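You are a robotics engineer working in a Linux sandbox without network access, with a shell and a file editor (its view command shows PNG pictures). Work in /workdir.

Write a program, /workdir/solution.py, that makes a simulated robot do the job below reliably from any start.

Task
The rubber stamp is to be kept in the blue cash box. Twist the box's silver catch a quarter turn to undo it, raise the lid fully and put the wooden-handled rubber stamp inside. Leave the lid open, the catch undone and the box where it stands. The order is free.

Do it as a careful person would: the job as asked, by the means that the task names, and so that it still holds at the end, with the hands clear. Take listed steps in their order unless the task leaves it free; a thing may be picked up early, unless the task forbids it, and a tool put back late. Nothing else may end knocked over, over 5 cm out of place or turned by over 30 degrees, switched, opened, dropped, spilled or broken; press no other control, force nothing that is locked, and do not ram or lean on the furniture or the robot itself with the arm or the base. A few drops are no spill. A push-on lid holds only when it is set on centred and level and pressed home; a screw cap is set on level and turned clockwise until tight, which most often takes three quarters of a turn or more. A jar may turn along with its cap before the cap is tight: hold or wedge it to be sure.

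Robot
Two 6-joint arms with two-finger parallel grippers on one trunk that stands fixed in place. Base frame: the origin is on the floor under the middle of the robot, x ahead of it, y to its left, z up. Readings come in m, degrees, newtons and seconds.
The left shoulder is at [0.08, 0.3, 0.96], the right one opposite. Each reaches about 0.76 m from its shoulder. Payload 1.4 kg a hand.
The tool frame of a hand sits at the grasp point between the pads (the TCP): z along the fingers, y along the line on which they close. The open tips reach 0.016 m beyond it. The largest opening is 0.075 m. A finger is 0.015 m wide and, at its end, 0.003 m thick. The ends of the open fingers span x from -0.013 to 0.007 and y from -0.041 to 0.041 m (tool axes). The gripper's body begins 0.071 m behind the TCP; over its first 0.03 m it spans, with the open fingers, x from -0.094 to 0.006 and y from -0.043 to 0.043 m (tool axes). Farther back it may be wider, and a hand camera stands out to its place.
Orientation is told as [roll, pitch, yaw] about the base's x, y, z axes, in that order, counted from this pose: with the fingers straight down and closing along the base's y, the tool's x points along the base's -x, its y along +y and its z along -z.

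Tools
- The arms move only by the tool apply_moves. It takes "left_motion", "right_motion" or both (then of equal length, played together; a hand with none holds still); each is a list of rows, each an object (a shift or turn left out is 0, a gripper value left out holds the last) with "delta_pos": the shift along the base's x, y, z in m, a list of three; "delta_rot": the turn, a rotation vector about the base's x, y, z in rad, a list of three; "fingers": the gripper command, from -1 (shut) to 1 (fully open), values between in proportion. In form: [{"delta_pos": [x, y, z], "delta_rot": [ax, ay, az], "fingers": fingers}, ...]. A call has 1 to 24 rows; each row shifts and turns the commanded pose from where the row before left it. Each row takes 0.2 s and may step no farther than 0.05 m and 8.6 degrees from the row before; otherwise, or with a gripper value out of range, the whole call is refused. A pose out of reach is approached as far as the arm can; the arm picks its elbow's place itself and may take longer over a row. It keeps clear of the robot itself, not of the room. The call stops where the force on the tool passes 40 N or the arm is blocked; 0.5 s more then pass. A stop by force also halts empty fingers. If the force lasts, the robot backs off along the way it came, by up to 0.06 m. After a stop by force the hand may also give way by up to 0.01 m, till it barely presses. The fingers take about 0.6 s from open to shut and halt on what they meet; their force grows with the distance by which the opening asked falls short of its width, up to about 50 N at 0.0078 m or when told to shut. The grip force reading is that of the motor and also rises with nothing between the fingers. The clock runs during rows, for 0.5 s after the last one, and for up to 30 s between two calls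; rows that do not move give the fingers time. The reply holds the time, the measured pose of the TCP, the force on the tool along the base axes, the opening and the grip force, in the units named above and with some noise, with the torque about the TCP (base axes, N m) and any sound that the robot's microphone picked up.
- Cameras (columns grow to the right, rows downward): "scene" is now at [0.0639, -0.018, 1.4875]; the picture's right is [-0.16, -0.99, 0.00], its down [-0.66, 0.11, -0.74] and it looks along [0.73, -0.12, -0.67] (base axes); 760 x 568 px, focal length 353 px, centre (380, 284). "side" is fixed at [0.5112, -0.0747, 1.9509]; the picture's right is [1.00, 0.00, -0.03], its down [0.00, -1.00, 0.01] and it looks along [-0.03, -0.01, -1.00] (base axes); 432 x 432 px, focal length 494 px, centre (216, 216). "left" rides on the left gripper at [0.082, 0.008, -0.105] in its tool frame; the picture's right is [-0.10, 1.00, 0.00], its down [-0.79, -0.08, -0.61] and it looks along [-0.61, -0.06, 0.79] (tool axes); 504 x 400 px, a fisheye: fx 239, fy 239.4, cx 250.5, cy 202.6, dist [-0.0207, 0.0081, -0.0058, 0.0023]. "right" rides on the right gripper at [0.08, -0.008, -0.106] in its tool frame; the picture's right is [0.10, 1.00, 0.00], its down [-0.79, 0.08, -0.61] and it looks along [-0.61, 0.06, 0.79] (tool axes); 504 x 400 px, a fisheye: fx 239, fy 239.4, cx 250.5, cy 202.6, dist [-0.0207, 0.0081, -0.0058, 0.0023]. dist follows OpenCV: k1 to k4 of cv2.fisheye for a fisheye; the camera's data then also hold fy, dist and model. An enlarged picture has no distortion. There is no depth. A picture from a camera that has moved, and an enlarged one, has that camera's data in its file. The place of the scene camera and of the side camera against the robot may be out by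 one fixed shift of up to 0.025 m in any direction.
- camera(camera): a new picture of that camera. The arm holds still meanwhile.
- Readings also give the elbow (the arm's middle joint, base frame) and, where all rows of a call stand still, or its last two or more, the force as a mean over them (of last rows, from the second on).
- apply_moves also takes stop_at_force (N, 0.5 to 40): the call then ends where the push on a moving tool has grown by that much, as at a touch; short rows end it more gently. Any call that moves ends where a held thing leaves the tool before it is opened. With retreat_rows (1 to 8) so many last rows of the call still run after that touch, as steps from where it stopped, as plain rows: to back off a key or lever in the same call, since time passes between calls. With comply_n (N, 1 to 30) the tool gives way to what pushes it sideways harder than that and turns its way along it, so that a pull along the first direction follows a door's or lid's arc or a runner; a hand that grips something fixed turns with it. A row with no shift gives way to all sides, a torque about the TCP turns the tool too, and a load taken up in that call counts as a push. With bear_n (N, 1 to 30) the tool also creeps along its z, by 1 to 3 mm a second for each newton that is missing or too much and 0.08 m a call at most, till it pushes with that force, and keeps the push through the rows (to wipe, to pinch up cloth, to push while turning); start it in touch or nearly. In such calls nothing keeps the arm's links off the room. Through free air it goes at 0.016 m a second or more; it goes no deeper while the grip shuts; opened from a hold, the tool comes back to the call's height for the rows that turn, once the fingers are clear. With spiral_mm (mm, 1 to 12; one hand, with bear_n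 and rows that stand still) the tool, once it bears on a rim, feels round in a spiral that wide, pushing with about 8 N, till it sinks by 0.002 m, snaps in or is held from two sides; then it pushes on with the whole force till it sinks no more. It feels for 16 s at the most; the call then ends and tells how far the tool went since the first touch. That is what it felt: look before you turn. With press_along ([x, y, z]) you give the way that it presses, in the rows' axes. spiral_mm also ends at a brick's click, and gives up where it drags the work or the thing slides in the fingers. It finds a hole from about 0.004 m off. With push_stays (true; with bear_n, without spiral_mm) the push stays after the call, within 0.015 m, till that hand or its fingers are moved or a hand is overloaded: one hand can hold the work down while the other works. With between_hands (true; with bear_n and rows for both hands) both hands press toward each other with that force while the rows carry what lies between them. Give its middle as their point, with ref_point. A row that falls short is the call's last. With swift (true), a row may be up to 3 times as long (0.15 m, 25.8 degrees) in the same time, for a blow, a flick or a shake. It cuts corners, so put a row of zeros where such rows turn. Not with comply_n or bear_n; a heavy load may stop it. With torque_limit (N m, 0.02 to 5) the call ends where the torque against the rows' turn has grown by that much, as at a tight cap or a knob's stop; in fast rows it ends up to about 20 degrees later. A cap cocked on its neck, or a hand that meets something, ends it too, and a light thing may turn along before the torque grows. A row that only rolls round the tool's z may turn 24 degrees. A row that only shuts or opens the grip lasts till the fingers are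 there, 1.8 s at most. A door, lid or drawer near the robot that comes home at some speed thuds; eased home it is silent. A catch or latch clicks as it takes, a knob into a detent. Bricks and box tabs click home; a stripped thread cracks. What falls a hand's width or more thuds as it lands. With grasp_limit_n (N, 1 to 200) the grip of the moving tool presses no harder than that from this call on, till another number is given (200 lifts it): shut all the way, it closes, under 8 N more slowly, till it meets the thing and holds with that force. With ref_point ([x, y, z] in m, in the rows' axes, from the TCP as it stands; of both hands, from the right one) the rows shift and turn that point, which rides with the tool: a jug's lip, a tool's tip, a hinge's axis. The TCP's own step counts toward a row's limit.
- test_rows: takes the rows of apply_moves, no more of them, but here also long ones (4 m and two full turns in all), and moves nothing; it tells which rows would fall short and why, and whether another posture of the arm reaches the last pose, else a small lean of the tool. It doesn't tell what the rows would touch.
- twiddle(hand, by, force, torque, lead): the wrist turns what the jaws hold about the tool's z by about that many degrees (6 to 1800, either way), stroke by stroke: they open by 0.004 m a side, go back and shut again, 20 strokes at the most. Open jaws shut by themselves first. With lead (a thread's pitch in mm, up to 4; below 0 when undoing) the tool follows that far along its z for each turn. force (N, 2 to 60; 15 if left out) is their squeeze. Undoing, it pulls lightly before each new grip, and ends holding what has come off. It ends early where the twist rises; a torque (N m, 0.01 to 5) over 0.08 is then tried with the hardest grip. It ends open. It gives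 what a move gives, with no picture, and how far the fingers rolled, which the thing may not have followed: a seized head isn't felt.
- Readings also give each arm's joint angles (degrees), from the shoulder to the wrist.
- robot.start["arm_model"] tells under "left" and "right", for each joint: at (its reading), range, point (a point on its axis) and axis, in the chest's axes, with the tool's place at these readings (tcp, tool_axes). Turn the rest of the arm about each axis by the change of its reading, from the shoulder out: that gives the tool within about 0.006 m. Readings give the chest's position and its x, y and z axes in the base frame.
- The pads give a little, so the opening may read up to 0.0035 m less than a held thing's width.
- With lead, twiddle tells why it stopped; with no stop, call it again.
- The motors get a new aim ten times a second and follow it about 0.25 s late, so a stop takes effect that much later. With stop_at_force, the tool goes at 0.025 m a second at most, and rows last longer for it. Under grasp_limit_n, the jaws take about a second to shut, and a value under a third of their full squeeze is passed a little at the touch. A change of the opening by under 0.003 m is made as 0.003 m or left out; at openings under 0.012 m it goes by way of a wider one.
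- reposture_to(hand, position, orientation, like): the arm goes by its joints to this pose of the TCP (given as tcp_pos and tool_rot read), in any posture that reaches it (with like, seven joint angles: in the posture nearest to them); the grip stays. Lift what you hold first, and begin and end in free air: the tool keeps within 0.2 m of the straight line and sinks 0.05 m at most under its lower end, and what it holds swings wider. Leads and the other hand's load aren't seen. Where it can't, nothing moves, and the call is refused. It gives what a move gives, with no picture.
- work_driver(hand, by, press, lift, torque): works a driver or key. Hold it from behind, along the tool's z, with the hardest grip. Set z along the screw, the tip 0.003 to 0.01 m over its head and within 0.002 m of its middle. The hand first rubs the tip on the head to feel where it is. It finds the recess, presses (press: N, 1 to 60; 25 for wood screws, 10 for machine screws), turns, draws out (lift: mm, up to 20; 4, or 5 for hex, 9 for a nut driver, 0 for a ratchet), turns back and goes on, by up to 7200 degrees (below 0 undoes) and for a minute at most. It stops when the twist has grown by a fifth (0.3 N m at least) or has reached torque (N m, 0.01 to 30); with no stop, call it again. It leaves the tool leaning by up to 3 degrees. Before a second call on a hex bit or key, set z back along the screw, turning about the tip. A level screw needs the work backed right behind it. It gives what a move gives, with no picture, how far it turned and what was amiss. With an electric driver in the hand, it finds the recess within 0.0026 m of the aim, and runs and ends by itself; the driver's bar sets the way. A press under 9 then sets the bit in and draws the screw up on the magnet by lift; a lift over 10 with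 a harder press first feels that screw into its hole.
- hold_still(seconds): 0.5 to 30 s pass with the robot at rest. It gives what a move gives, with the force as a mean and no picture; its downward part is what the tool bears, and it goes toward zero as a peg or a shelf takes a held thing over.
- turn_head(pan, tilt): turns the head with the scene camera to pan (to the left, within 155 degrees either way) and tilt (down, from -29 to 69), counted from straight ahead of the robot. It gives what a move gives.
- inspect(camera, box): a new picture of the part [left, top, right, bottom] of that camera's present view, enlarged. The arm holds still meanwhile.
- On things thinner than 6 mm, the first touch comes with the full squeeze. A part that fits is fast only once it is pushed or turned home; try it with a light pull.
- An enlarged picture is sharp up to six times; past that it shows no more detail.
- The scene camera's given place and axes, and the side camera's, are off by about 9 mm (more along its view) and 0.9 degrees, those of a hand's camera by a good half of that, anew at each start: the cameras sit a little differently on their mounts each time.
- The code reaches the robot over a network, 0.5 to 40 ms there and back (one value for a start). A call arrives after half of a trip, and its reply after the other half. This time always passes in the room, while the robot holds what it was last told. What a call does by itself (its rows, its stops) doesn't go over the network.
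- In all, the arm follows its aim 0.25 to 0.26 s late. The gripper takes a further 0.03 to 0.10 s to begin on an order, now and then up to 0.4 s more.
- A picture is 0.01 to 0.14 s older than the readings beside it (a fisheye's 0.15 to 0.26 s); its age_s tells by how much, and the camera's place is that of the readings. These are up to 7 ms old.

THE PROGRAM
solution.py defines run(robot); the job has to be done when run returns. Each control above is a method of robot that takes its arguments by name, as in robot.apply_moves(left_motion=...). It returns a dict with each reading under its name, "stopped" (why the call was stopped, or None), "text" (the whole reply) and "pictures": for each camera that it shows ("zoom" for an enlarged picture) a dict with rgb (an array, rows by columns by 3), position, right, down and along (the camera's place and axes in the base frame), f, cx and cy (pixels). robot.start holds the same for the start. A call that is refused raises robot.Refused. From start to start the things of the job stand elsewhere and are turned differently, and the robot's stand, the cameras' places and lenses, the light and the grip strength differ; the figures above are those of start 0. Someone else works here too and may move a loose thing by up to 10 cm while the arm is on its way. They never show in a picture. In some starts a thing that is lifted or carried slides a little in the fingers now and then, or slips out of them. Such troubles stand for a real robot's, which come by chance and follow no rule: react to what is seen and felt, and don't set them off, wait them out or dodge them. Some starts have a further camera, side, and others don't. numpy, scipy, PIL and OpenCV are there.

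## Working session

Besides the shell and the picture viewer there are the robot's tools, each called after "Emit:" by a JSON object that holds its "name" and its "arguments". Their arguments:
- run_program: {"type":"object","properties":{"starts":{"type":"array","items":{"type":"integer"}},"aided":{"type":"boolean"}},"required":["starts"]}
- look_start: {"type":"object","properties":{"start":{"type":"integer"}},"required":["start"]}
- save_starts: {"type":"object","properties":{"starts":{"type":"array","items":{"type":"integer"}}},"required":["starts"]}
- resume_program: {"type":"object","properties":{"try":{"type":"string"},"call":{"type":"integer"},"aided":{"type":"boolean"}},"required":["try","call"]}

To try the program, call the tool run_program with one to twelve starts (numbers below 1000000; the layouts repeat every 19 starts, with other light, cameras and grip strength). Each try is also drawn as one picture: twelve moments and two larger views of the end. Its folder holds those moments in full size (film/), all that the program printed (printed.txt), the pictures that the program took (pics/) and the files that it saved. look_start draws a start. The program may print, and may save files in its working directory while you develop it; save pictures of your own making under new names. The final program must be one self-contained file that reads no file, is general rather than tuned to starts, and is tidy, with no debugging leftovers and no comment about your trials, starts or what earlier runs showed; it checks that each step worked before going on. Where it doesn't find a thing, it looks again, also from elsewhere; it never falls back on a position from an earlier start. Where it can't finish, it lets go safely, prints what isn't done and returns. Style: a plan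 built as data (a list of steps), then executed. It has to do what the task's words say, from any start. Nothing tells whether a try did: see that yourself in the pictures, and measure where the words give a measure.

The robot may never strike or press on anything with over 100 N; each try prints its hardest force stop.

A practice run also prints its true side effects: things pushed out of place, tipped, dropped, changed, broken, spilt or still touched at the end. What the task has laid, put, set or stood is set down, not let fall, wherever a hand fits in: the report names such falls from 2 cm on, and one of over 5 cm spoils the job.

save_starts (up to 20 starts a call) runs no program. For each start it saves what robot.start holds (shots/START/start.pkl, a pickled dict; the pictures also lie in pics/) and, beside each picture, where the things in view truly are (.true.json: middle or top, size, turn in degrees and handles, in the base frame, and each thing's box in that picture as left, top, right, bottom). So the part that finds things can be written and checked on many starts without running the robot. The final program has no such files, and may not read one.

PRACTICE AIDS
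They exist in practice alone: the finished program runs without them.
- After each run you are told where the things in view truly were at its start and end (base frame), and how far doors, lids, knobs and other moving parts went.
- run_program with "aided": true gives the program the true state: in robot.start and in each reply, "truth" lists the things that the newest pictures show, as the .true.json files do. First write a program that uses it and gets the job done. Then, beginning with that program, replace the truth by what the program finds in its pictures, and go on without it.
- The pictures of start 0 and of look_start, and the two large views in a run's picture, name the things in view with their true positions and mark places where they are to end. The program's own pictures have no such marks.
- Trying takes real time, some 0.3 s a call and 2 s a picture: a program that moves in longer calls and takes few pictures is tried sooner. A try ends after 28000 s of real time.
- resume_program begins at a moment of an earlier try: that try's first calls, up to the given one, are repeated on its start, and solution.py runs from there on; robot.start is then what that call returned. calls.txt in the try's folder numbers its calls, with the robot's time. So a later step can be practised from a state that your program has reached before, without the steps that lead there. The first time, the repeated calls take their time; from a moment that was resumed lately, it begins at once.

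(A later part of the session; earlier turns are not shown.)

```bash
cd /workdir; cat src/a_kin.py src/b_shapes.py
```

```text
import itertools
from collections import namedtuple

import cv2
import numpy as np
from scipy.ndimage import gaussian_filter1d, map_coordinates
from scipy.optimize import least_squares
from scipy.spatial.transform import Rotation

MM = 1e-3
X, Y, Z = np.eye(3)


class Trouble(Exception):
    """A step did not work out; the message says why."""


# ---------------------------------------------------------------- poses

def rot(axis, degrees):
    K, angle = np.cross(np.eye(3), axis), np.radians(degrees)[..., None, None]
    return np.eye(3) + np.sin(angle) * K + (1 - np.cos(angle)) * (K @ K)


def pose(R=np.eye(3), p=np.zeros(3)):
    p = np.asarray(p, float)
    T = np.zeros(np.broadcast_shapes(R.shape[:-2], p.shape[:-1]) + (4, 4))
    T[..., :3, :3], T[..., :3, 3], T[..., 3, 3] = R, p, 1
    return T


def inv(T):
    return np.linalg.inv(T)


def apply(T, points):
    """Points carried by one pose, or by each of a stack of poses."""
    points = np.asarray(points, float)
    moved = points @ np.swapaxes(T[..., :3, :3], -1, -2)
    return moved + (T[..., :3, 3] if points.ndim == 1 else T[..., None, :3, 3])


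def stand(x, y, yaw, z=0):
    return pose(rot(Z, yaw), np.stack(np.broadcast_arrays(x, y, z), -1))


def yaw_of(T):
    return np.degrees(np.arctan2(T[1, 0], T[0, 0]))


def turn_about(point, R):
    return pose(R, point - R @ point)


def twist(x, about):
    """The small motion x (shift, rotation vector) about a point."""
    return pose(p=x[:3]) @ turn_about(about, Rotation.from_rotvec(x[3:]).as_matrix())


def difference(A, B):
    """Shift and rotation vector that lead from pose B to pose A."""
    return np.r_[A[:3, 3] - B[:3, 3], Rotation.from_matrix(A[:3, :3] @ B[:3, :3].T).as_rotvec()]


def unit(v):
    return v / np.linalg.norm(v, axis=-1, keepdims=True)


def dot(a, b):
    return np.sum(a * b, -1)


def ramp(a, low, high):
    return np.clip((a - low) / (high - low), 0, 1)


def search(score, middle, span, first=400, size=60, rounds=7):
    """The best row of parameters within middle +- span and its score, by random trials that close in."""
    random, middle, span = np.random.default_rng(0), np.asarray(middle, float), np.asarray(span, float)
    trials = np.vstack([middle, middle + span * random.uniform(-1, 1, (first, len(span)))])
    for k in range(rounds):
        best = trials[np.argsort(-score(trials))[:size // 8]]
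        trials = np.resize(best, (size, len(span))) + random.normal(size=(size, len(span))) * span * 0.2 * 0.7 ** k
        trials = np.vstack([best, np.clip(trials, middle - span, middle + span)])
    scores = score(trials)
    return trials[np.argmax(scores)], scores.max()


# ---------------------------------------------------------------- the arms

SHOULDER = {'left': np.array([0.06, 0.3, 0.96]), 'right': np.array([0.06, -0.3, 0.96])}
UPPER_ARM, FOREARM, WRIST, PALM = 0.264, np.array([0.245, 0, 0.06]), 0.074, np.array([0.044, 0, 0.1663])
Q_LOW, Q_HIGH = np.array([-148, -88, 18, -88, -88, -118.]), np.array([148, 118, 175, 88, 88, 118.])
LEAST_BEND = 4.24


def chain(hand, q):
    """Tool pose, the joints' places and the wrist link's axes at joint angles q (degrees)."""
    q = np.asarray(q, float)
    R = rot(Z, q[..., 0])
    joints = [SHOULDER[hand] + R @ (0.02 * X)]
    for angle, link in ((q[..., 1], UPPER_ARM * Z), (q[..., 2] - 90, FOREARM), (q[..., 3], WRIST * X)):
        R = R @ rot(Y, angle)
        joints.append(joints[-1] + R @ link)
    tool = R @ rot(Z, q[..., 4]) @ rot(X, q[..., 5]) @ rot(Y, 90)
    return pose(tool, joints[-1] + tool @ PALM), joints, R


def fk(hand, q):
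    return chain(hand, q)[0]


def ik(hand, T):
    """Joint angles for tool poses; past the arm's reach the elbow angle falls below its limit."""
    x, y, z = T[..., :3, 0], T[..., :3, 1], T[..., :3, 2]
    w = T[..., :3, 3] - T[..., :3, :3] @ PALM - SHOULDER[hand]
    swing = np.arctan2(w[..., 1], w[..., 0])
    c, s = np.cos(swing), np.sin(swing)
    pitch = np.arctan2(-z[..., 2], c * z[..., 0] + s * z[..., 1])
    out = np.hypot(w[..., 0], w[..., 1]) - 0.02 - WRIST * np.cos(pitch)
    height = w[..., 2] + WRIST * np.sin(pitch)
    span, fore = np.hypot(out, height), np.linalg.norm(FOREARM)
    longest = np.sqrt(UPPER_ARM ** 2 + fore ** 2 + 2 * UPPER_ARM * fore * np.cos(np.radians(LEAST_BEND)))
    bend = np.arccos(np.clip((np.minimum(span, longest) ** 2 - UPPER_ARM ** 2 - fore ** 2) / (2 * UPPER_ARM * fore), -1, 1))
    lean = np.arctan2(out, height) - np.arctan2(fore * np.sin(bend), UPPER_ARM + fore * np.cos(bend))
    elbow = bend + np.arctan2(FOREARM[2], FOREARM[0])
    up = np.stack([c * np.sin(pitch), s * np.sin(pitch), np.cos(pitch)], -1)
    q = np.degrees(np.stack([swing, lean, elbow, pitch - lean - elbow + np.pi / 2,
                             np.arcsin(np.clip(c * z[..., 1] - s * z[..., 0], -1, 1)),
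                             np.arctan2(np.sum(y * up, -1), -np.sum(x * up, -1))], -1))
    q = (q + 180) % 360 - 180
    q[..., 2] -= np.maximum(span - longest, 0) / MM
    return q


def jacobian(hand, q):
    """The tool's shift and turn for each degree of each joint."""
    return np.stack([difference(moved, fk(hand, q)) / 0.01 for moved in fk(hand, q + 0.01 * np.eye(6))], 1)


def joint_room(q):
    """Degrees to the nearest joint limit."""
    return np.minimum(q - Q_LOW, Q_HIGH - q).min(-1)

# ---------------------------------------------------------------- shapes

def block(*bounds):
    """An upright cuboid as its low and high corner, from x, y and z bounds in mm."""
    return np.reshape(bounds, (3, 2)).T * MM


def distance(points, cuboid):
    """Signed distance from points to a cuboid."""
    x, y, z = (np.abs(points[..., k] - middle) - half
               for k, (middle, half) in enumerate(zip(cuboid.mean(0), np.ptp(cuboid, axis=0) / 2)))
    outside = np.sqrt(np.maximum(x, 0) ** 2 + np.maximum(y, 0) ** 2 + np.maximum(z, 0) ** 2)
    return outside + np.minimum(np.maximum(np.maximum(x, y), z), 0)


def corners(cuboid):
    return np.array(list(itertools.product(*cuboid.T)))


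def surface(cuboid, step):
    axes = [np.linspace(a, b, int((b - a) / step) + 2) for a, b in cuboid.T]
    grid = np.stack(np.meshgrid(*axes, indexing='ij'), -1).reshape(-1, 3)
    return grid[((grid == cuboid[0]) | (grid == cuboid[1])).any(1)]


# The box's frame lies under its middle; the catch is on its -x face and the hinge on its +x face.
TABLE_Z, FLOOR_OF_TRAY = 0.9, 0.003
SHUT_BOX, TRAY, LID = block(-85, 85, -125, 125, 0, 80), block(-85, 85, -125, 125, 0, 55), block(-85, 85, -125, 125, 55, 80)
TAB, PIN = block(-100, -85, -95, -41, 59, 65), block(-97, -85, -2.5, 2.5, 58, 63)
WING, WING_SWEEP = block(-112, -93, -2.5, 2.5, 16, 42), block(-112, -85, -13, 13, 16, 42)
HOOK, HOOK_SWEEP = block(-92.5, -89.5, 7, 13, 38, 70), block(-92.5, -85, -8, 43, 16, 72)
HINGE_BARS = [block(85, 90, -93, -50, 52, 58), block(85, 90, 50, 93, 52, 58)]
HINGE, CATCH_PIVOT = np.array([87, 0, 55]) * MM, np.array([-91, 0, 29]) * MM
LID_OPEN, CATCH_UNDONE = 105, 90


def lid_pose(angle):
    return turn_about(HINGE, rot(Y, angle))


def catch_pose(angle):
    return turn_about(CATCH_PIVOT, rot(-X, angle))


def box_parts(box, lid):
    return [(box, TRAY), (box, WING_SWEEP), (box @ lid_pose(lid), LID), (box @ lid_pose(lid), TAB)]


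def hollow_box(box, lid=LID_OPEN):
    walls = [block(-85, -81, -125, 125, 0, 55), block(81, 85, -125, 125, 0, 55),
             block(-85, 85, -125, -121, 0, 55), block(-85, 85, 121, 125, 0, 55)]
    return [(box, wall) for wall in walls] + box_parts(box, lid)[1:]


# The stamp's frame lies under its block. It rests upright, on a long side or on an end.
STAMP_BLOCK, STAMP_NECK, STAMP_HANDLE = block(-31, 31, -16, 16, 0, 19), block(-6, 6, -6, 6, 19, 44), block(-15, 15, -15, 15, 19, 78)
KNOB, KNOB_RADIUS = 0.063 * Z, 0.015
STAMP_POINTS = np.vstack([surface(STAMP_BLOCK, 0.016), KNOB + KNOB_RADIUS * np.vstack([np.eye(3), -np.eye(3)])])
RESTS = [pose(), pose(rot(X, 91), [0, 0.03, 0.016]), pose(rot(Y, 110), [-0.02, 0, 0.0355])]

FULL_OPENING, TIP_Z = 0.075, 0.016


def finger_outline():
    """Points on the finger that lies on the +y side of the shut gripper, closer together towards its tip."""
    points = []
    for z in (16, 14, 12, 9, 6, 2, -3, -8, -14, -21, -28, -36, -45, -54, -64):
        back = np.interp(-z, [-16, 0, 14, 34, 46, 53], [-7, -20, -34, -55, -75, -97])
        front, thick = np.interp(-z, [-16, 64], [6, 8]), np.interp(-z, [-16, 0, 10, 52], [3, 5, 7.5, 22])
        points += itertools.product(np.linspace(back, front, 6 if z > -5 else 8), (0, thick), [z])
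    return np.array(points) * MM


FINGER = finger_outline()
GRIPPER_BODY = surface(block(-100, 8, -43, 43, -90, -64), 0.018)
HAND_BALLS = np.array([(84, 0, -109, 24), (50, 0, -107, 11), (25, 0, -107, 11), (-85, 0, -98, 18),
                       (-44, 0, -105, 33), (-44, 0, -135, 33), (-44, 0, -166, 36)]) * MM


def finger_points(opening):
    one = FINGER + opening / 2 * Y
    return np.vstack([one, one * [1, -1, 1]])


def arm_balls(hand, q, opening, stride=1):
    """Centres and radii of balls that fill the arm and the hand."""
    tool, (_, elbow, wrist, knuckle), axes = chain(hand, q)
    points = np.vstack([finger_points(opening), GRIPPER_BODY])[::stride]
    links = [elbow + t * (wrist - elbow) for t in np.linspace(0, 1, 7)]
    links += [(wrist + knuckle) / 2, knuckle + 0.03 * axes[..., 2], knuckle + 0.065 * axes[..., 2]]
    centres = np.concatenate([apply(tool, np.vstack([points, HAND_BALLS[:, :3]])), np.stack(links, -2)], -2)
    return centres, np.r_[np.zeros(len(points)), HAND_BALLS[:, 3], 0.06, 0.06, np.full(8, 0.042)]


# Bounds that enclose the sideboard, the things along its back, the flat things on its left half and the side wall.
TABLE = [(pose(), block(400, 1100, -1000, 1000, 0, 900)), (pose(), block(875, 1100, -1000, 1000, 0, 1200))]
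ROOM = TABLE + [(pose(), block(640, 900, 70, 520, 0, 917)), (pose(), block(-500, 1100, -1000, -610, 0, 2000))]
WHOLE_HAND = block(-100, 110, -60, 60, -240, 16)


def nearest(points, obstacles, radii=0):
    """The least distance (mm) from each set of points to the obstacles, each a pose and a cuboid."""
    points, least = points.astype(np.float32), np.inf
    for frame, cuboid in obstacles:
        local = apply(inv(frame).astype(np.float32), points)
        least = np.minimum(least, (distance(local, cuboid.astype(np.float32)) - np.float32(radii)).min(-1))
    return least / MM


def in_sight(eyes, points, obstacles):
    """For each eye and each point, whether the line between them misses the obstacles."""
    clear = np.ones((len(eyes), len(points)), bool)
    for frame, cuboid in obstacles:
        start, end = apply(inv(frame), eyes)[:, None], apply(inv(frame), points)
        crossings = (cuboid[:, None, None] - start) / (end - start + 1e-12)
        enter, leave = crossings.min(0).max(-1), crossings.max(0).min(-1)
        clear &= (enter > leave) | (enter > 0.995) | (leave < 0)
    return clear


def clearance(hand, q, opening, obstacles, stride=1):
    centres, radii = arm_balls(hand, q, opening, stride)
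    return nearest(centres, obstacles, radii)
```

```bash
cd /workdir; cat src/c_view.py
```

```text
# ---------------------------------------------------------------- pictures

def blur(image, pixels):
    return cv2.GaussianBlur(image, (0, 0), pixels)


class View:
    """A picture with its lens; pose is the camera's place in the base frame."""

    def __init__(self, picture):
        self.rgb = blur(picture['rgb'].astype(np.float32), 0.7)
        u, _, vt = np.linalg.svd(np.stack([picture['right'], picture['down'], picture['along']], 1))
        self.pose = pose(u @ vt, picture['position'])
        self.focal = np.array([picture['f'], picture.get('fy', picture['f'])])
        self.centre = np.array([picture['cx'], picture['cy']]) - 0.5
        self.fisheye = np.r_[picture['dist'][::-1], 1] if picture.get('model') == 'fisheye' else None
        self.blue = 2 * np.log((self.rgb[..., 2] + 6) / (self.rgb[..., 1] + 6))
        self.red = np.log((self.rgb[..., 0] + 4) / (self.rgb[..., 1] + 4))
        self.light = np.log(self.rgb.mean(2) + 8)
        self.hidden = np.zeros(self.light.shape, np.float32)

    def project(self, points):
        """Pixels of points given in the camera's frame."""
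        if self.fisheye is None:
            scale = 1 / np.maximum(points[..., 2], MM)
        else:
            r = np.hypot(points[..., 0], points[..., 1]) + 1e-9
            angle = np.arctan2(r, points[..., 2])
            scale = angle * np.polyval(self.fisheye, angle ** 2) / r
        return self.centre + self.focal * points[..., :2] * scale[..., None]

    def rays(self, pixels):
        """Unit rays in the camera's frame."""
        m = (np.asarray(pixels, float) - self.centre) / self.focal
        r = np.linalg.norm(m, axis=-1, keepdims=True) + 1e-9
        angle = np.arctan(r)
        for _ in range(0 if self.fisheye is None else 6):
            angle = r / np.polyval(self.fisheye, angle ** 2)
        return np.concatenate([m / r * np.sin(angle), np.cos(angle)], -1)

    @staticmethod
    def at(image, pixels):
        return map_coordinates(image, [pixels[..., 1], pixels[..., 0]], order=1, mode='nearest')

    def shows(self, pixels):
        size = np.array(self.light.shape[::-1])
        inside = np.all((pixels > 3) & (pixels < size - 4), -1) & (self.at(self.hidden, pixels) < 0.1)
        if self.fisheye is not None:
            inside &= np.linalg.norm(pixels - self.centre, axis=-1) < size[0] / 2 - 5
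        return inside

    def leeway(self):
        """A function that tells how many pixels points in the camera's frame lie inside the usable picture."""
        pad = 300
        usable = np.pad(self.shows(np.indices(self.light.shape)[::-1].transpose(1, 2, 0)), pad).astype(np.uint8)
        depth = cv2.distanceTransform(usable, cv2.DIST_L2, 3) - cv2.distanceTransform(1 - usable, cv2.DIST_L2, 3)
        return lambda points: self.at(depth, pad + self.project(unit(points) + np.maximum(-unit(points), 0) * Z))

    def frame(self, points, grow=0.55):
        """The part of the picture to enlarge for points in the camera's frame."""
        pixels, size = self.project(points), np.array(self.light.shape[::-1])
        half = np.clip(np.max(np.ptp(pixels, axis=0) / size) * grow + 0.01, 0.08, 0.5) * size
        middle = np.clip((pixels.min(0) + pixels.max(0)) / 2, half, size - half)
        return np.r_[middle - half, middle + half]

    def hull(self, points, scale=1):
        return cv2.convexHull(np.round(np.clip(self.project(points) * scale, -4000, 4000)).astype(np.int32))

    def hide(self, points, grow):
        """Marks what lies behind a convex body (points in the camera's frame) as unseen."""
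        points = points[points[:, 2] > 0.01]
        if len(points) > 2:
            hull = self.hull(points)
            cv2.fillConvexPoly(self.hidden, hull, 1)
            cv2.polylines(self.hidden, [hull], True, 1, 2 * grow)

    def hide_before(self, point, obstacles):
        """Hides those obstacles that may stand between the camera and a point, all in the camera's frame."""
        for frame, (low, high) in obstacles:
            both = apply(inv(frame), [point, np.zeros(3)])
            if not np.any((both < low).all(0) | (both > high).all(0)):
                self.hide(apply(frame, surface(np.array([low, high]), 0.03)), 2)


def take_picture(robot, camera, zoom=None):
    if zoom is None:
        return View(robot.camera(camera=camera)['pictures'][camera])
    return View(robot.inspect(camera=camera, box=[int(v) for v in zoom])['pictures']['zoom'])


def cuboid_edges(cuboid, step=0.005):
    """Points along the twelve edges, each with its tangent and the normals of the two faces there."""
    rows, axes = [], np.eye(3)
    for a, i, j in ((0, 1, 2), (1, 2, 0), (2, 0, 1)):
        for t in np.arange(cuboid[0, a] + 0.004, cuboid[1, a] - 0.003, step):
            for u, v in itertools.product((0, 1), repeat=2):
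                point = t * axes[a] + cuboid[u, i] * axes[i] + cuboid[v, j] * axes[j]
                rows.append([point, axes[a], (2 * u - 1) * axes[i], (2 * v - 1) * axes[j]])
    return np.array(rows)


def box_edges(view, M, lid):
    """The edges of the box, at pose M in the camera's frame, without those that overlap its other half in the picture."""
    if lid == 0:
        return cuboid_edges(SHUT_BOX)
    turn = lid_pose(lid)
    tray, top = cuboid_edges(TRAY), cuboid_edges(LID) @ turn[:3, :3].T
    top[:, 0] += turn[:3, 3]
    kept = []
    for edges, other in ((tray, (turn, LID)), (top, (pose(), TRAY))):
        eye, grown = inv(M)[:3, 3], (other[0], other[1] + [[-0.008], [0.008]])
        kept.append(edges[in_sight(eye[None], eye + 9 * (edges[:, 0] - eye), [grown])[0]])
    return np.vstack(kept)


def edge_candidates(view, M, edges, reach):
    """Looks across each visible model edge for the outline or a crease of a blue body."""
    points = apply(M, edges[:, 0])
    tangent, first, second = (edges[:, k] @ M[:3, :3].T for k in (1, 2, 3))
    sight = unit(points)
    facing = np.stack([np.sum(first * sight, 1), np.sum(second * sight, 1)])
    pixels = view.project(points)
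    use = (facing.min(0) < 0) & view.shows(pixels) & (sight[:, 2] > 0.3)
    points, pixels, outline = points[use], pixels[use], facing.max(0)[use] > -0.02
    along = unit(view.project(points + MM * tangent[use]) - pixels)
    normal = along[:, ::-1] * [1, -1]
    normal *= np.sign(np.sum(normal * (view.project(points + MM * (first + second)[use]) - pixels), 1))[:, None]
    steps = np.arange(-reach - 4, reach + 4.1, 0.5)
    grid = pixels[:, None] + steps[:, None] * normal[:, None]
    blue, light = (np.mean([view.at(image, grid + k * along[:, None]) for k in (-1.5, 0, 1.5)], 0)
                   for image in (view.blue, view.light))
    slope = 6 * np.hypot(gaussian_filter1d(light, 1.2, order=1), 0.4 * gaussian_filter1d(blue, 1.2, order=1))
    before, after = np.roll(slope, 1, 1), np.roll(slope, -1, 1)
    inner, outer = (np.roll(gaussian_filter1d(blue, 2), k, 1) for k in (6, -6))
    as_outline = ramp(inner - outer, 0.15, 0.6) * ramp(inner, -0.9, -0.4) * ramp(-outer, -0.1, 0.35)
    as_crease = 0.6 * ramp(np.minimum(inner, outer), -0.7, -0.3) * ramp(np.maximum(inner, outer), -0.1, 0.2)
    weight = ramp(slope, 0.06, 0.3) * np.where(outline[:, None], as_outline, as_crease)
    weight *= (slope >= np.maximum(before, after)) & view.shows(grid) & (np.abs(steps) <= reach)
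    offset = steps + np.clip(0.25 * (before - after) / np.minimum(before - 2 * slope + after, -1e-6), -0.5, 0.5)
    best = np.argsort(-weight, axis=1)[:, :4]
    return edges[use, 0], pixels, normal, np.take_along_axis(offset, best, 1), np.take_along_axis(weight, best, 1), outline


def fit_edges(view, place, spread, edges):
    """Fits x so that the edges, put into the camera's frame by place(x), lie on the picture's.

    spread is how far x may be from zero. Returns x, its covariance and the share of the outline that was found.
    """
    x, random = np.zeros(len(spread)), np.random.default_rng(0)
    for reach, widths, tries in ((50, (16, 11, 8, 5, 3), 40), (16, (6, 4, 3, 2, 1.5), 13),
                                 (5, (2, 1.2, 0.8), 1), (3, (0.8, 0.6, 0.6), 1)):
        points, pixels, normal, offset, weight, outline = edge_candidates(view, place(x), edges, reach)
        if outline.sum() < 20:
            return x, np.diag(spread ** 2), 0
        J = np.stack([np.sum((view.project(apply(place(x + 1e-5 * e), points)) - pixels) * normal, 1) / 1e-5
                      for e in np.eye(len(x))], 1)
        moves = random.normal(size=(tries, len(x))) * spread * reach / 70
        moves[0] = 0
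        for width in np.repeat(widths, 3):
            gap = offset - (moves @ J.T)[..., None]
            vote = weight * np.exp(-0.5 * (gap / width) ** 2)
            total = vote.sum(2)
            trust = total / (total + 0.1) / (3 * width) ** 2
            pull = trust * (vote * gap).sum(2) / (total + 1e-9)
            stiffness = (trust[:, None] * J.T) @ J + np.diag(spread ** -2)
            moves += np.linalg.solve(stiffness, (pull @ J - (x + moves) / spread ** 2)[..., None])[..., 0]
        best = np.argmax(vote.max(2).sum(1) - np.sum(((x + moves) / spread) ** 2, 1))
        x = x + moves[best]
    return x, np.linalg.inv(stiffness[best]), np.mean(total[best, outline] > 0.1)


def blue_cover(view):
    """A score for how well a box, at a pose in the camera's frame and with its lid at an angle, covers the picture's blue."""
    votes = cv2.resize((ramp(view.blue, -0.25, 0.15) - 0.5) * (1 - view.hidden), None, None, 1 / 3, 1 / 3, cv2.INTER_AREA)

    def score(M, lid):
        mask = np.zeros(votes.shape, np.uint8)
        for frame, cuboid in ((M, TRAY), (M @ lid_pose(lid), LID)):
            cv2.fillConvexPoly(mask, view.hull(apply(frame, corners(cuboid)), 1 / 3), 1)
        return votes[mask > 0].sum()

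    return score


def spine(part):
    """Points along the middle of a long cuboid."""
    size = np.ptp(part, axis=0)
    return part.mean(0) + np.linspace(-0.4, 0.4, 9)[:, None] * size * (size == size.max())


def silver_votes(view, M):
    """How well the silver parts of the shut box, at pose M in the camera's frame, show where they should."""
    points = np.array([[spine(part) + shift for shift in 2 * MM * np.array([0 * Z, Z, -Z, Y, -Y])]
                       for part in (TAB, WING, HOOK, *HINGE_BARS)])
    flat, eye = points.reshape(-1, 3), inv(M)[None, :3, 3]
    pixels = view.project(apply(M, flat))
    seen = in_sight(eye, flat, [(pose(), SHUT_BOX + [[-1.5 * MM], [1.5 * MM]])])[0] & view.shows(pixels)
    on_box = ~in_sight(eye, 2 * flat - eye, [(pose(), SHUT_BOX + [[3 * MM], [-3 * MM]])])[0]
    blue = view.at(view.blue, pixels)
    votes = seen * (ramp(-blue, -0.25, 0) * np.maximum(ramp(blue, -0.95, -0.7), on_box) - 0.45)
    return votes.reshape(points.shape[:3]).sum(2).max(1).sum()


def catch_angle(view, M):
    """How far the catch of the box at pose M in the camera's frame is turned, by where its hook lies; None if unclear."""
    angles = np.arange(-5, 100, 2.5)
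    pixels = view.project(apply(M @ catch_pose(angles), spine(HOOK)))
    blue = gaussian_filter1d(view.at(view.blue, pixels).mean(1), 1, mode='nearest')
    if view.shows(pixels).mean() < 0.9 or blue.min() > np.percentile(blue, 75) - 0.3:
        return None
    return angles[np.argmin(blue)]


def bare_table(view, camera):
    """Points of the table top, 1 cm apart, and for each its distance from anything that is not plain bare wood."""
    x, y = np.meshgrid(np.arange(0.36, 0.9, 0.002), np.arange(-0.55, 0.5, 0.002), indexing='ij')
    points = np.stack([x, y, 0 * x + TABLE_Z], -1)
    pixels = view.project(apply(inv(camera), points))
    red, blue, light = (blur(view.at(image, pixels), 1) for image in (view.red, view.blue, view.light))
    wood = view.shows(pixels) & (red > 0.15) & (blue < -0.8)
    bare = wood & (np.abs(red - np.median(red[wood])) < 0.12) & (np.abs(blue - np.median(blue[wood])) < 0.45)
    _, labels, stats, _ = cv2.connectedComponentsWithStats((bare & (light - blur(light, 6) > -0.06)).astype(np.uint8), None, None, None, 4)
    top = np.isin(labels, [k for k in range(1, len(stats)) if stats[k, cv2.CC_STAT_HEIGHT] > 70])
    free = 0.002 * cv2.distanceTransform(np.pad(top, 1).astype(np.uint8), cv2.DIST_L2, 3)[1:-1, 1:-1]
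    return points[::5, ::5].reshape(-1, 3), free[::5, ::5].ravel()


def find_fingertips(view):
    """The pixels of the two open fingertips, which stand dark against the room; None if unclear."""
    grey = view.rgb.mean(2)
    rows, columns = grey.shape
    room = np.median(grey[rows // 4:rows // 2, columns // 3:2 * columns // 3])
    tips = []
    for half in (slice(0, columns // 2), slice(columns // 2, columns)):
        part = grey[:, half]
        finger = np.percentile(part[rows // 2:3 * rows // 4], 8)
        _, labels, stats, _ = cv2.connectedComponentsWithStats((part < (room + finger) / 2).astype(np.uint8))
        if finger > 0.7 * room or len(stats) < 2:
            return None
        v, u = np.nonzero(labels == 1 + np.argmax(stats[1:, cv2.CC_STAT_AREA]))
        if v.min() < rows // 6 or np.sum(v < v.min() + 20) > 550:
            return None
        tips.append([half.start + u[v < v.min() + 3].mean(), v.min()])
    return np.array(tips)



def stamp_wood(view, mm):
    """2 where the picture shows the stamp's wood, 1 for the paler wood of the table, 0 elsewhere; mm is in pixels."""
    red = blur(view.red, max(0.7 * mm, 0.7))
    wood = ramp(red, 0.12, 0.2) * ramp(-red, -0.68, -0.58) * ramp(-view.blue, 0.6, 0.9) * (1 - view.hidden)
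    usual = np.median(red[wood > 0.9]) if np.any(wood > 0.9) else 0
    table = (wood * (np.abs(red - usual) < 0.07)).astype(np.float32) + 1e-4
    width = 2 * int(40 * mm) + 1
    usual = cv2.blur(table * np.clip(red, usual - 0.07, usual + 0.07), (width, width)) / cv2.blur(table, (width, width))
    before_blue = cv2.morphologyEx(np.uint8(view.blue > 0.3), cv2.MORPH_CLOSE, np.ones((2 * int(25 * mm) + 1,) * 2))
    return wood * (1 + np.maximum(ramp(red - usual, 0.01, 0.055), before_blue))


BLOCK_EDGES = cuboid_edges(block(-30.5, 30.5, -15.5, 15.5, 3, 18.5), 0.0075)
# Balls that trace the handle: height, radius, and how fast the radius grows with the height.
HANDLE = np.array([(23, 7.7, -0.06), (28, 7.4, -0.06), (33, 7.1, -0.06), (45, 8.9, 0.39), (50, 10.8, 0.39), (55, 12.8, 0.39)])
CROWN = np.radians([-15, 5, 25, 45, 65, 82])
STAMP_PARTS = np.s_[:12], np.s_[12:24], np.s_[24:]


def stamp_outline(M):
    """For stamps at poses M in a camera's frame: points on their edges, outward normals, which are seen, which are outline."""
    axis, knob = M[:, None, :3, 2], apply(M, KNOB)[:, None]
    sight = unit(knob)
    side = np.cross(axis, sight)
    length = np.linalg.norm(side, axis=-1) + 1e-6
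    side, up = side / length[..., None], np.cross(sight, side) / length[..., None]
    lean = np.concatenate([-np.arcsin(np.clip(HANDLE[:, 2] / length, -1, 1)), CROWN + 0 * length], 1)[..., None]
    heights, radii = np.r_[HANDLE[:, 0] * MM, KNOB[2] + 0 * CROWN], np.r_[HANDLE[:, 1] * MM, KNOB_RADIUS + 0 * CROWN]
    centres = apply(M, heights[:, None] * Z)
    normals = [np.sin(lean) * up + sign * np.cos(lean) * side for sign in (-1, 1)]
    handle = np.concatenate([centres + radii[:, None] * normal for normal in normals], 1)
    corners = apply(M, BLOCK_EDGES[:, 0])
    tangent, first, second = (BLOCK_EDGES[:, k] @ np.swapaxes(M[:, :3, :3], 1, 2) for k in (1, 2, 3))
    facing = np.stack([dot(first, corners), dot(second, corners)])
    across = unit(np.cross(tangent, corners))
    points = np.concatenate([handle, corners], 1)
    normals = np.concatenate(normals + [across * np.sign(dot(across, first + second))[..., None]], 1)
    every = np.ones(handle.shape[:2], bool)
    seen, rays = np.c_[every, facing.min(0) < 0], unit(points)
    for k in (1, 4, 6):
        seen &= dot(centres[:, k], centres[:, k])[:, None] - dot(rays, centres[:, k, None]) ** 2 > (0.9 * radii[k]) ** 2
    return points, normals, seen, np.c_[every, facing.max(0) > 0]


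class StampFinder:
    """Scores stamp poses in one picture by the edges and by the hue of the wood."""

    def __init__(self, view, reach):
        self.view, self.mm = view, view.focal[0] * MM / reach
        self.wood = stamp_wood(view, self.mm)
        width = max(0.7 * self.mm, 0.8)
        slopes = sum(np.square(cv2.Sobel(image, -1, 1, 0) + 1j * cv2.Sobel(image, -1, 0, 1)) * (width / 8) ** 2
                     for image in (blur(view.light, width), 2 * blur(view.red, 1.3 * width)))
        strongest = cv2.dilate(np.abs(slopes), np.ones((2 * int(2 * width) + 1,) * 2))
        edges = slopes / (0.018 ** 2 + 0.5 * np.abs(slopes) + 0.5 * strongest)
        self.sharp = np.dstack([edges.real, edges.imag, self.wood]).astype(np.float32)
        self.soft = blur(self.sharp, 2.5 * self.mm) * np.float32([2, 2, 1])

    def score(self, M, maps):
        points, normals, seen, outline = stamp_outline(M)
        pixels = self.view.project(points)
        step = self.view.project(points + 3 * MM * normals) - pixels
        on, inner, outer, hidden = (cv2.remap(image, (pixels + k * step).astype(np.float32), None, cv2.INTER_LINEAR)
                                    for image, k in ((maps, 0), (maps, -1), (maps, 1), (self.view.hidden, 0)))
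        u, v = np.moveaxis(unit(step + 1e-9), -1, 0)
        edge = on[..., 0] * (u * u - v * v) + on[..., 1] * 2 * u * v
        hue = np.clip(inner[..., 2] - np.maximum(outer[..., 2], 0.8), -1, 1)
        weight = seen * (1 - hidden) * np.where(outline, 1, 0.3)
        agreement = weight * (edge * np.minimum(inner[..., 2] + 0.2, 1) + 0.5 * outline * hue)
        parts = np.stack([agreement[:, part].sum(1) / (weight[:, part].sum(1) + 1.5) for part in STAMP_PARTS])
        return 0.7 * parts.mean(0) + 0.3 * parts.min(0)

    def fit(self, place, span, first=1200):
        """The best parameters for place, which gives poses in the camera's frame, and their score."""
        rough, _ = search(lambda P: self.score(place(P), self.soft), 0 * span, span, first, rounds=5)
        return search(lambda P: self.score(place(P), self.sharp), rough, 0.25 * span, size=80, rounds=8)

    def hints(self):
        """Pixels of the patches whose hue is most like the stamp's, best first."""
        patches = blur(self.wood, 8 * self.mm)
        v, u = np.nonzero((patches == cv2.dilate(patches, np.ones((int(50 * self.mm),) * 2))) & (patches > 0.4))
        return np.c_[u, v][np.argsort(-patches[v, u])]
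```

```bash
cd /workdir; cat src/d_arm.py
```

```text
# ---------------------------------------------------------------- what is known

JOINT_ERROR, HEAD_ERROR = np.array([1, 1.5, 1.5, 2, 2, 4.]), np.repeat([0.016, 0.013], 3)
SLOTS = {'left': np.s_[0:6], 'right': np.s_[6:12], 'head': np.s_[12:18], 'box': np.s_[18:21]}


class Belief:
    """A Kalman filter over the errors of the joint readings, the head camera's offset and the box's x, y and yaw."""

    def __init__(self):
        self.mean, self.cov = np.zeros(21), np.diag(np.r_[JOINT_ERROR, JOINT_ERROR, HEAD_ERROR, 0, 0, 0] ** 2)

    def box(self, mean=None):
        return stand(*(self.mean if mean is None else mean)[SLOTS['box']], TABLE_Z)

    def loosen(self, slot, spread):
        self.cov[SLOTS[slot], SLOTS[slot]] += np.diag(np.square(spread))

    def move_box(self, box, spread):
        self.mean[SLOTS['box']] = box[0, 3], box[1, 3], yaw_of(box)
        self.loosen('box', spread)

    def slopes(self, place):
        return np.stack([difference(place(self.mean + 1e-5 * e), place(self.mean)) / 1e-5 for e in np.eye(len(self.mean))], 1)

    def see_box(self, view, camera, lid):
        """Fits the box's edges in a picture; camera gives its pose for a state of the filter. False if they are not there."""
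        M = inv(camera(self.mean)) @ self.box()
        H = self.slopes(lambda mean: inv(camera(mean)) @ self.box(mean))
        root = np.linalg.cholesky(H @ self.cov @ H.T + np.diag(np.repeat([0.5 * MM, 0.003], 3) ** 2))
        u, cov, share = fit_edges(view, lambda u: twist(root @ u, M[:3, 3]) @ M, np.ones(6), box_edges(view, M, lid))
        if share < 0.7:
            return False
        gain = self.cov @ H.T @ inv(root).T
        self.mean += gain @ u
        self.cov -= gain @ (np.eye(6) - cov) @ gain.T
        return True

    def see_at(self, place, point, noise):
        """Takes in that the pose which place gives for a state of the filter lies at a point."""
        H = self.slopes(place)[:3]
        gain = self.cov @ H.T @ inv(H @ self.cov @ H.T + np.diag(np.square(noise)))
        self.mean += gain @ (point - place(self.mean)[:3, 3])
        self.cov -= gain @ H @ self.cov


# ---------------------------------------------------------------- moving the arms

FRICTION_LAG = np.array([0.17, 0.55, 0.4, 0.25, 0.3, 0.22])
STIFFNESS = np.array([90, 90, 90, 20, 20, 15.])
MOST_GIVE = 0.064
TIP_ZOOM = [160, 130, 350, 280]


def rows_needed(hand, path, pace):
    """How many rows of apply_moves each small step of a path of joint angles takes, at pace degrees a row."""
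    tools = fk(hand, path)
    shift = np.linalg.norm(np.diff(tools[:, :3, 3], axis=0), axis=1)
    turn = np.linalg.norm(np.diff(tools[:, :3, :3], axis=0), axis=(1, 2)) / np.sqrt(2)
    return np.max([np.abs(np.diff(path, axis=0)).max(1) / pace, shift / 0.046, np.degrees(turn) / 8], 0)


def drive(paths, pace=6.5):
    """Leads one arm or both through rows of joint angles, by at most pace degrees a row."""
    arms = list(paths)
    qs = [np.array([ik(arm.hand, arm.aim) for arm in arms])]
    for goals in zip(*paths.values()):
        goals = np.clip(np.array(goals) - [arm.error for arm in arms], Q_LOW, Q_HIGH)
        rows = max(8 * rows_needed(arm.hand, np.linspace(qs[-1][k], goals[k], 9), pace).max() for k, arm in enumerate(arms))
        qs += list(np.linspace(qs[-1], goals, 2 + int(rows))[1:])
    for first in range(1, len(qs), 24):
        motions = {}
        for k, arm in enumerate(arms):
            aims = [arm.aim] + [fk(arm.hand, q[k]) for q in qs[first:first + 24]]
            steps = [difference(after, before).tolist() for before, after in zip(aims, aims[1:])]
            motions[arm.hand + '_motion'] = [{'delta_pos': step[:3], 'delta_rot': step[3:]} for step in steps]
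            arm.aim = aims[-1]
        reply = arms[0].robot.apply_moves(**motions)
        cut_short = reply['stopped'] or ('a pose was out of reach' if 'out of reach' in reply['text'] else None)
        for arm in arms:
            arm.take(reply)
            if cut_short:
                arm.aim, arm.aim_known = arm.read_pose, False
        if cut_short:
            raise Trouble(cut_short)


class Arm:
    """One arm. Joint angles are true ones: the readings plus the errors that its camera has shown."""

    def __init__(self, robot, hand, belief):
        self.robot, self.hand, self.belief = robot, hand, belief
        self.take(robot.start)
        self.aim, self.aim_known, self.calibrated = self.read_pose, False, False
        self.lag = np.array([-FRICTION_LAG, FRICTION_LAG])
        self.lens = View(robot.start['pictures'][hand])
        self.eye = inv(self.lens.pose) @ self.read_pose

    def take(self, reply):
        R = Rotation.from_euler('xyz', reply[self.hand + '_tool_rot'], degrees=True).as_matrix() @ rot(Y, 180)
        self.read_pose = pose(R, reply[self.hand + '_tcp_pos'])
        self.read_q = ik(self.hand, self.read_pose)
        self.opening = reply[self.hand + '_opening']

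    @property
    def error(self):
        return self.belief.mean[SLOTS[self.hand]]

    @property
    def q(self):
        return self.read_q + self.error

    @property
    def tool(self):
        return fk(self.hand, self.q)

    def camera(self, mean):
        return fk(self.hand, self.read_q + mean[SLOTS[self.hand]]) @ inv(self.eye)

    def anchor(self):
        """In free air, sets the commanded pose outright if it is not known."""
        if not self.aim_known:
            angles = Rotation.from_matrix(self.aim[:3, :3] @ rot(Y, 180)).as_euler('xyz', degrees=True)
            self.take(self.robot.reposture_to(hand=self.hand, position=self.aim[:3, 3].tolist(), orientation=angles.tolist()))
            self.aim_known = True

    def travel(self, path):
        """A move through free air, after which the joints' lag and errors are no longer as well known."""
        self.belief.loosen(self.hand, np.minimum(np.abs(path[-1] - self.q).max() / 60, 0.5) * np.ones(6))
        self.lag = np.array([-FRICTION_LAG, FRICTION_LAG]) + self.lag.mean(0) / 2
        drive({self: path})

    def leads(self, tools, forces=None, pad=TIP_Z * Z):
        """Commands for tool poses: ahead of each joint by its lag, and by its give under a force at a point of the tool."""
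        path, last = [], self.q
        for k, tool in enumerate(tools):
            q = ik(self.hand, tool)
            up = ramp(q - last, -0.12, 0.12)
            path.append(q + (1 - up) * self.lag[0] + up * self.lag[1])
            if forces is not None:
                J = jacobian(self.hand, q)
                give = np.degrees(np.degrees(np.r_[forces[k], np.cross(tool[:3, :3] @ pad, forces[k])] @ J) / STIFFNESS)
                path[-1] += give / max(np.linalg.norm(J[:3] @ give) / MOST_GIVE, 1)
            last = q
        return path

    def slide(self, tools, forces=None, pad=TIP_Z * Z, pace=1.5):
        drive({self: self.leads(tools, forces, pad)}, pace)

    def creep(self, tool, tries=2, within=MM):
        """A short, exact move in free air. It learns how far each joint trails its command, going down and going up."""
        goal = ik(self.hand, tool)
        for _ in range(tries):
            up = ramp(goal - self.q, -0.12, 0.12)
            self.slide([tool])
            lag = np.clip(self.lag + 0.7 * np.array([1 - up, up]) * (goal - self.q), -2, 2)
            self.lag = np.array([np.minimum(lag[0], lag.mean(0)), np.maximum(lag[1], lag.mean(0))])
            if np.linalg.norm(self.tool[:3, 3] - tool[:3, 3]) < within:
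                break

    def grip(self, opening, newtons=200):
        rows = [{'fingers': 2 * min(opening / FULL_OPENING, 1) - 1}]
        self.take(self.robot.apply_moves(**{self.hand + '_motion': rows}, grasp_limit_n=newtons))

    def hide_hand(self, view):
        view.hidden[:] = 0
        for part in np.split(finger_points(self.opening), 2) + [surface(block(-100, 8, -60, 60, -90, -62), 0.02)]:
            view.hide(apply(self.eye, part), 5)
        return view

    def view(self, zoom=None):
        return self.hide_hand(take_picture(self.robot, self.hand, zoom))

    def calibrate(self):
        """Finds from the open fingertips how the camera sits on the hand."""
        view = self.view(TIP_ZOOM)
        seen = find_fingertips(view)
        if seen is None:
            return
        tips = np.array([[5 * MM, side * (self.opening / 2 + 1.5 * MM), TIP_Z] for side in (-1, 1)])

        def misfit(x):
            pixels = view.project(apply(twist(x, np.zeros(3)) @ self.eye, tips))
            return np.r_[(pixels - seen).ravel() / 0.5, x[:3] / 0.005, x[3:] / 0.01]

        fit = least_squares(misfit, np.zeros(6))
        if fit.cost < 20:
            self.eye, self.calibrated = twist(fit.x, np.zeros(3)) @ self.eye, True
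```

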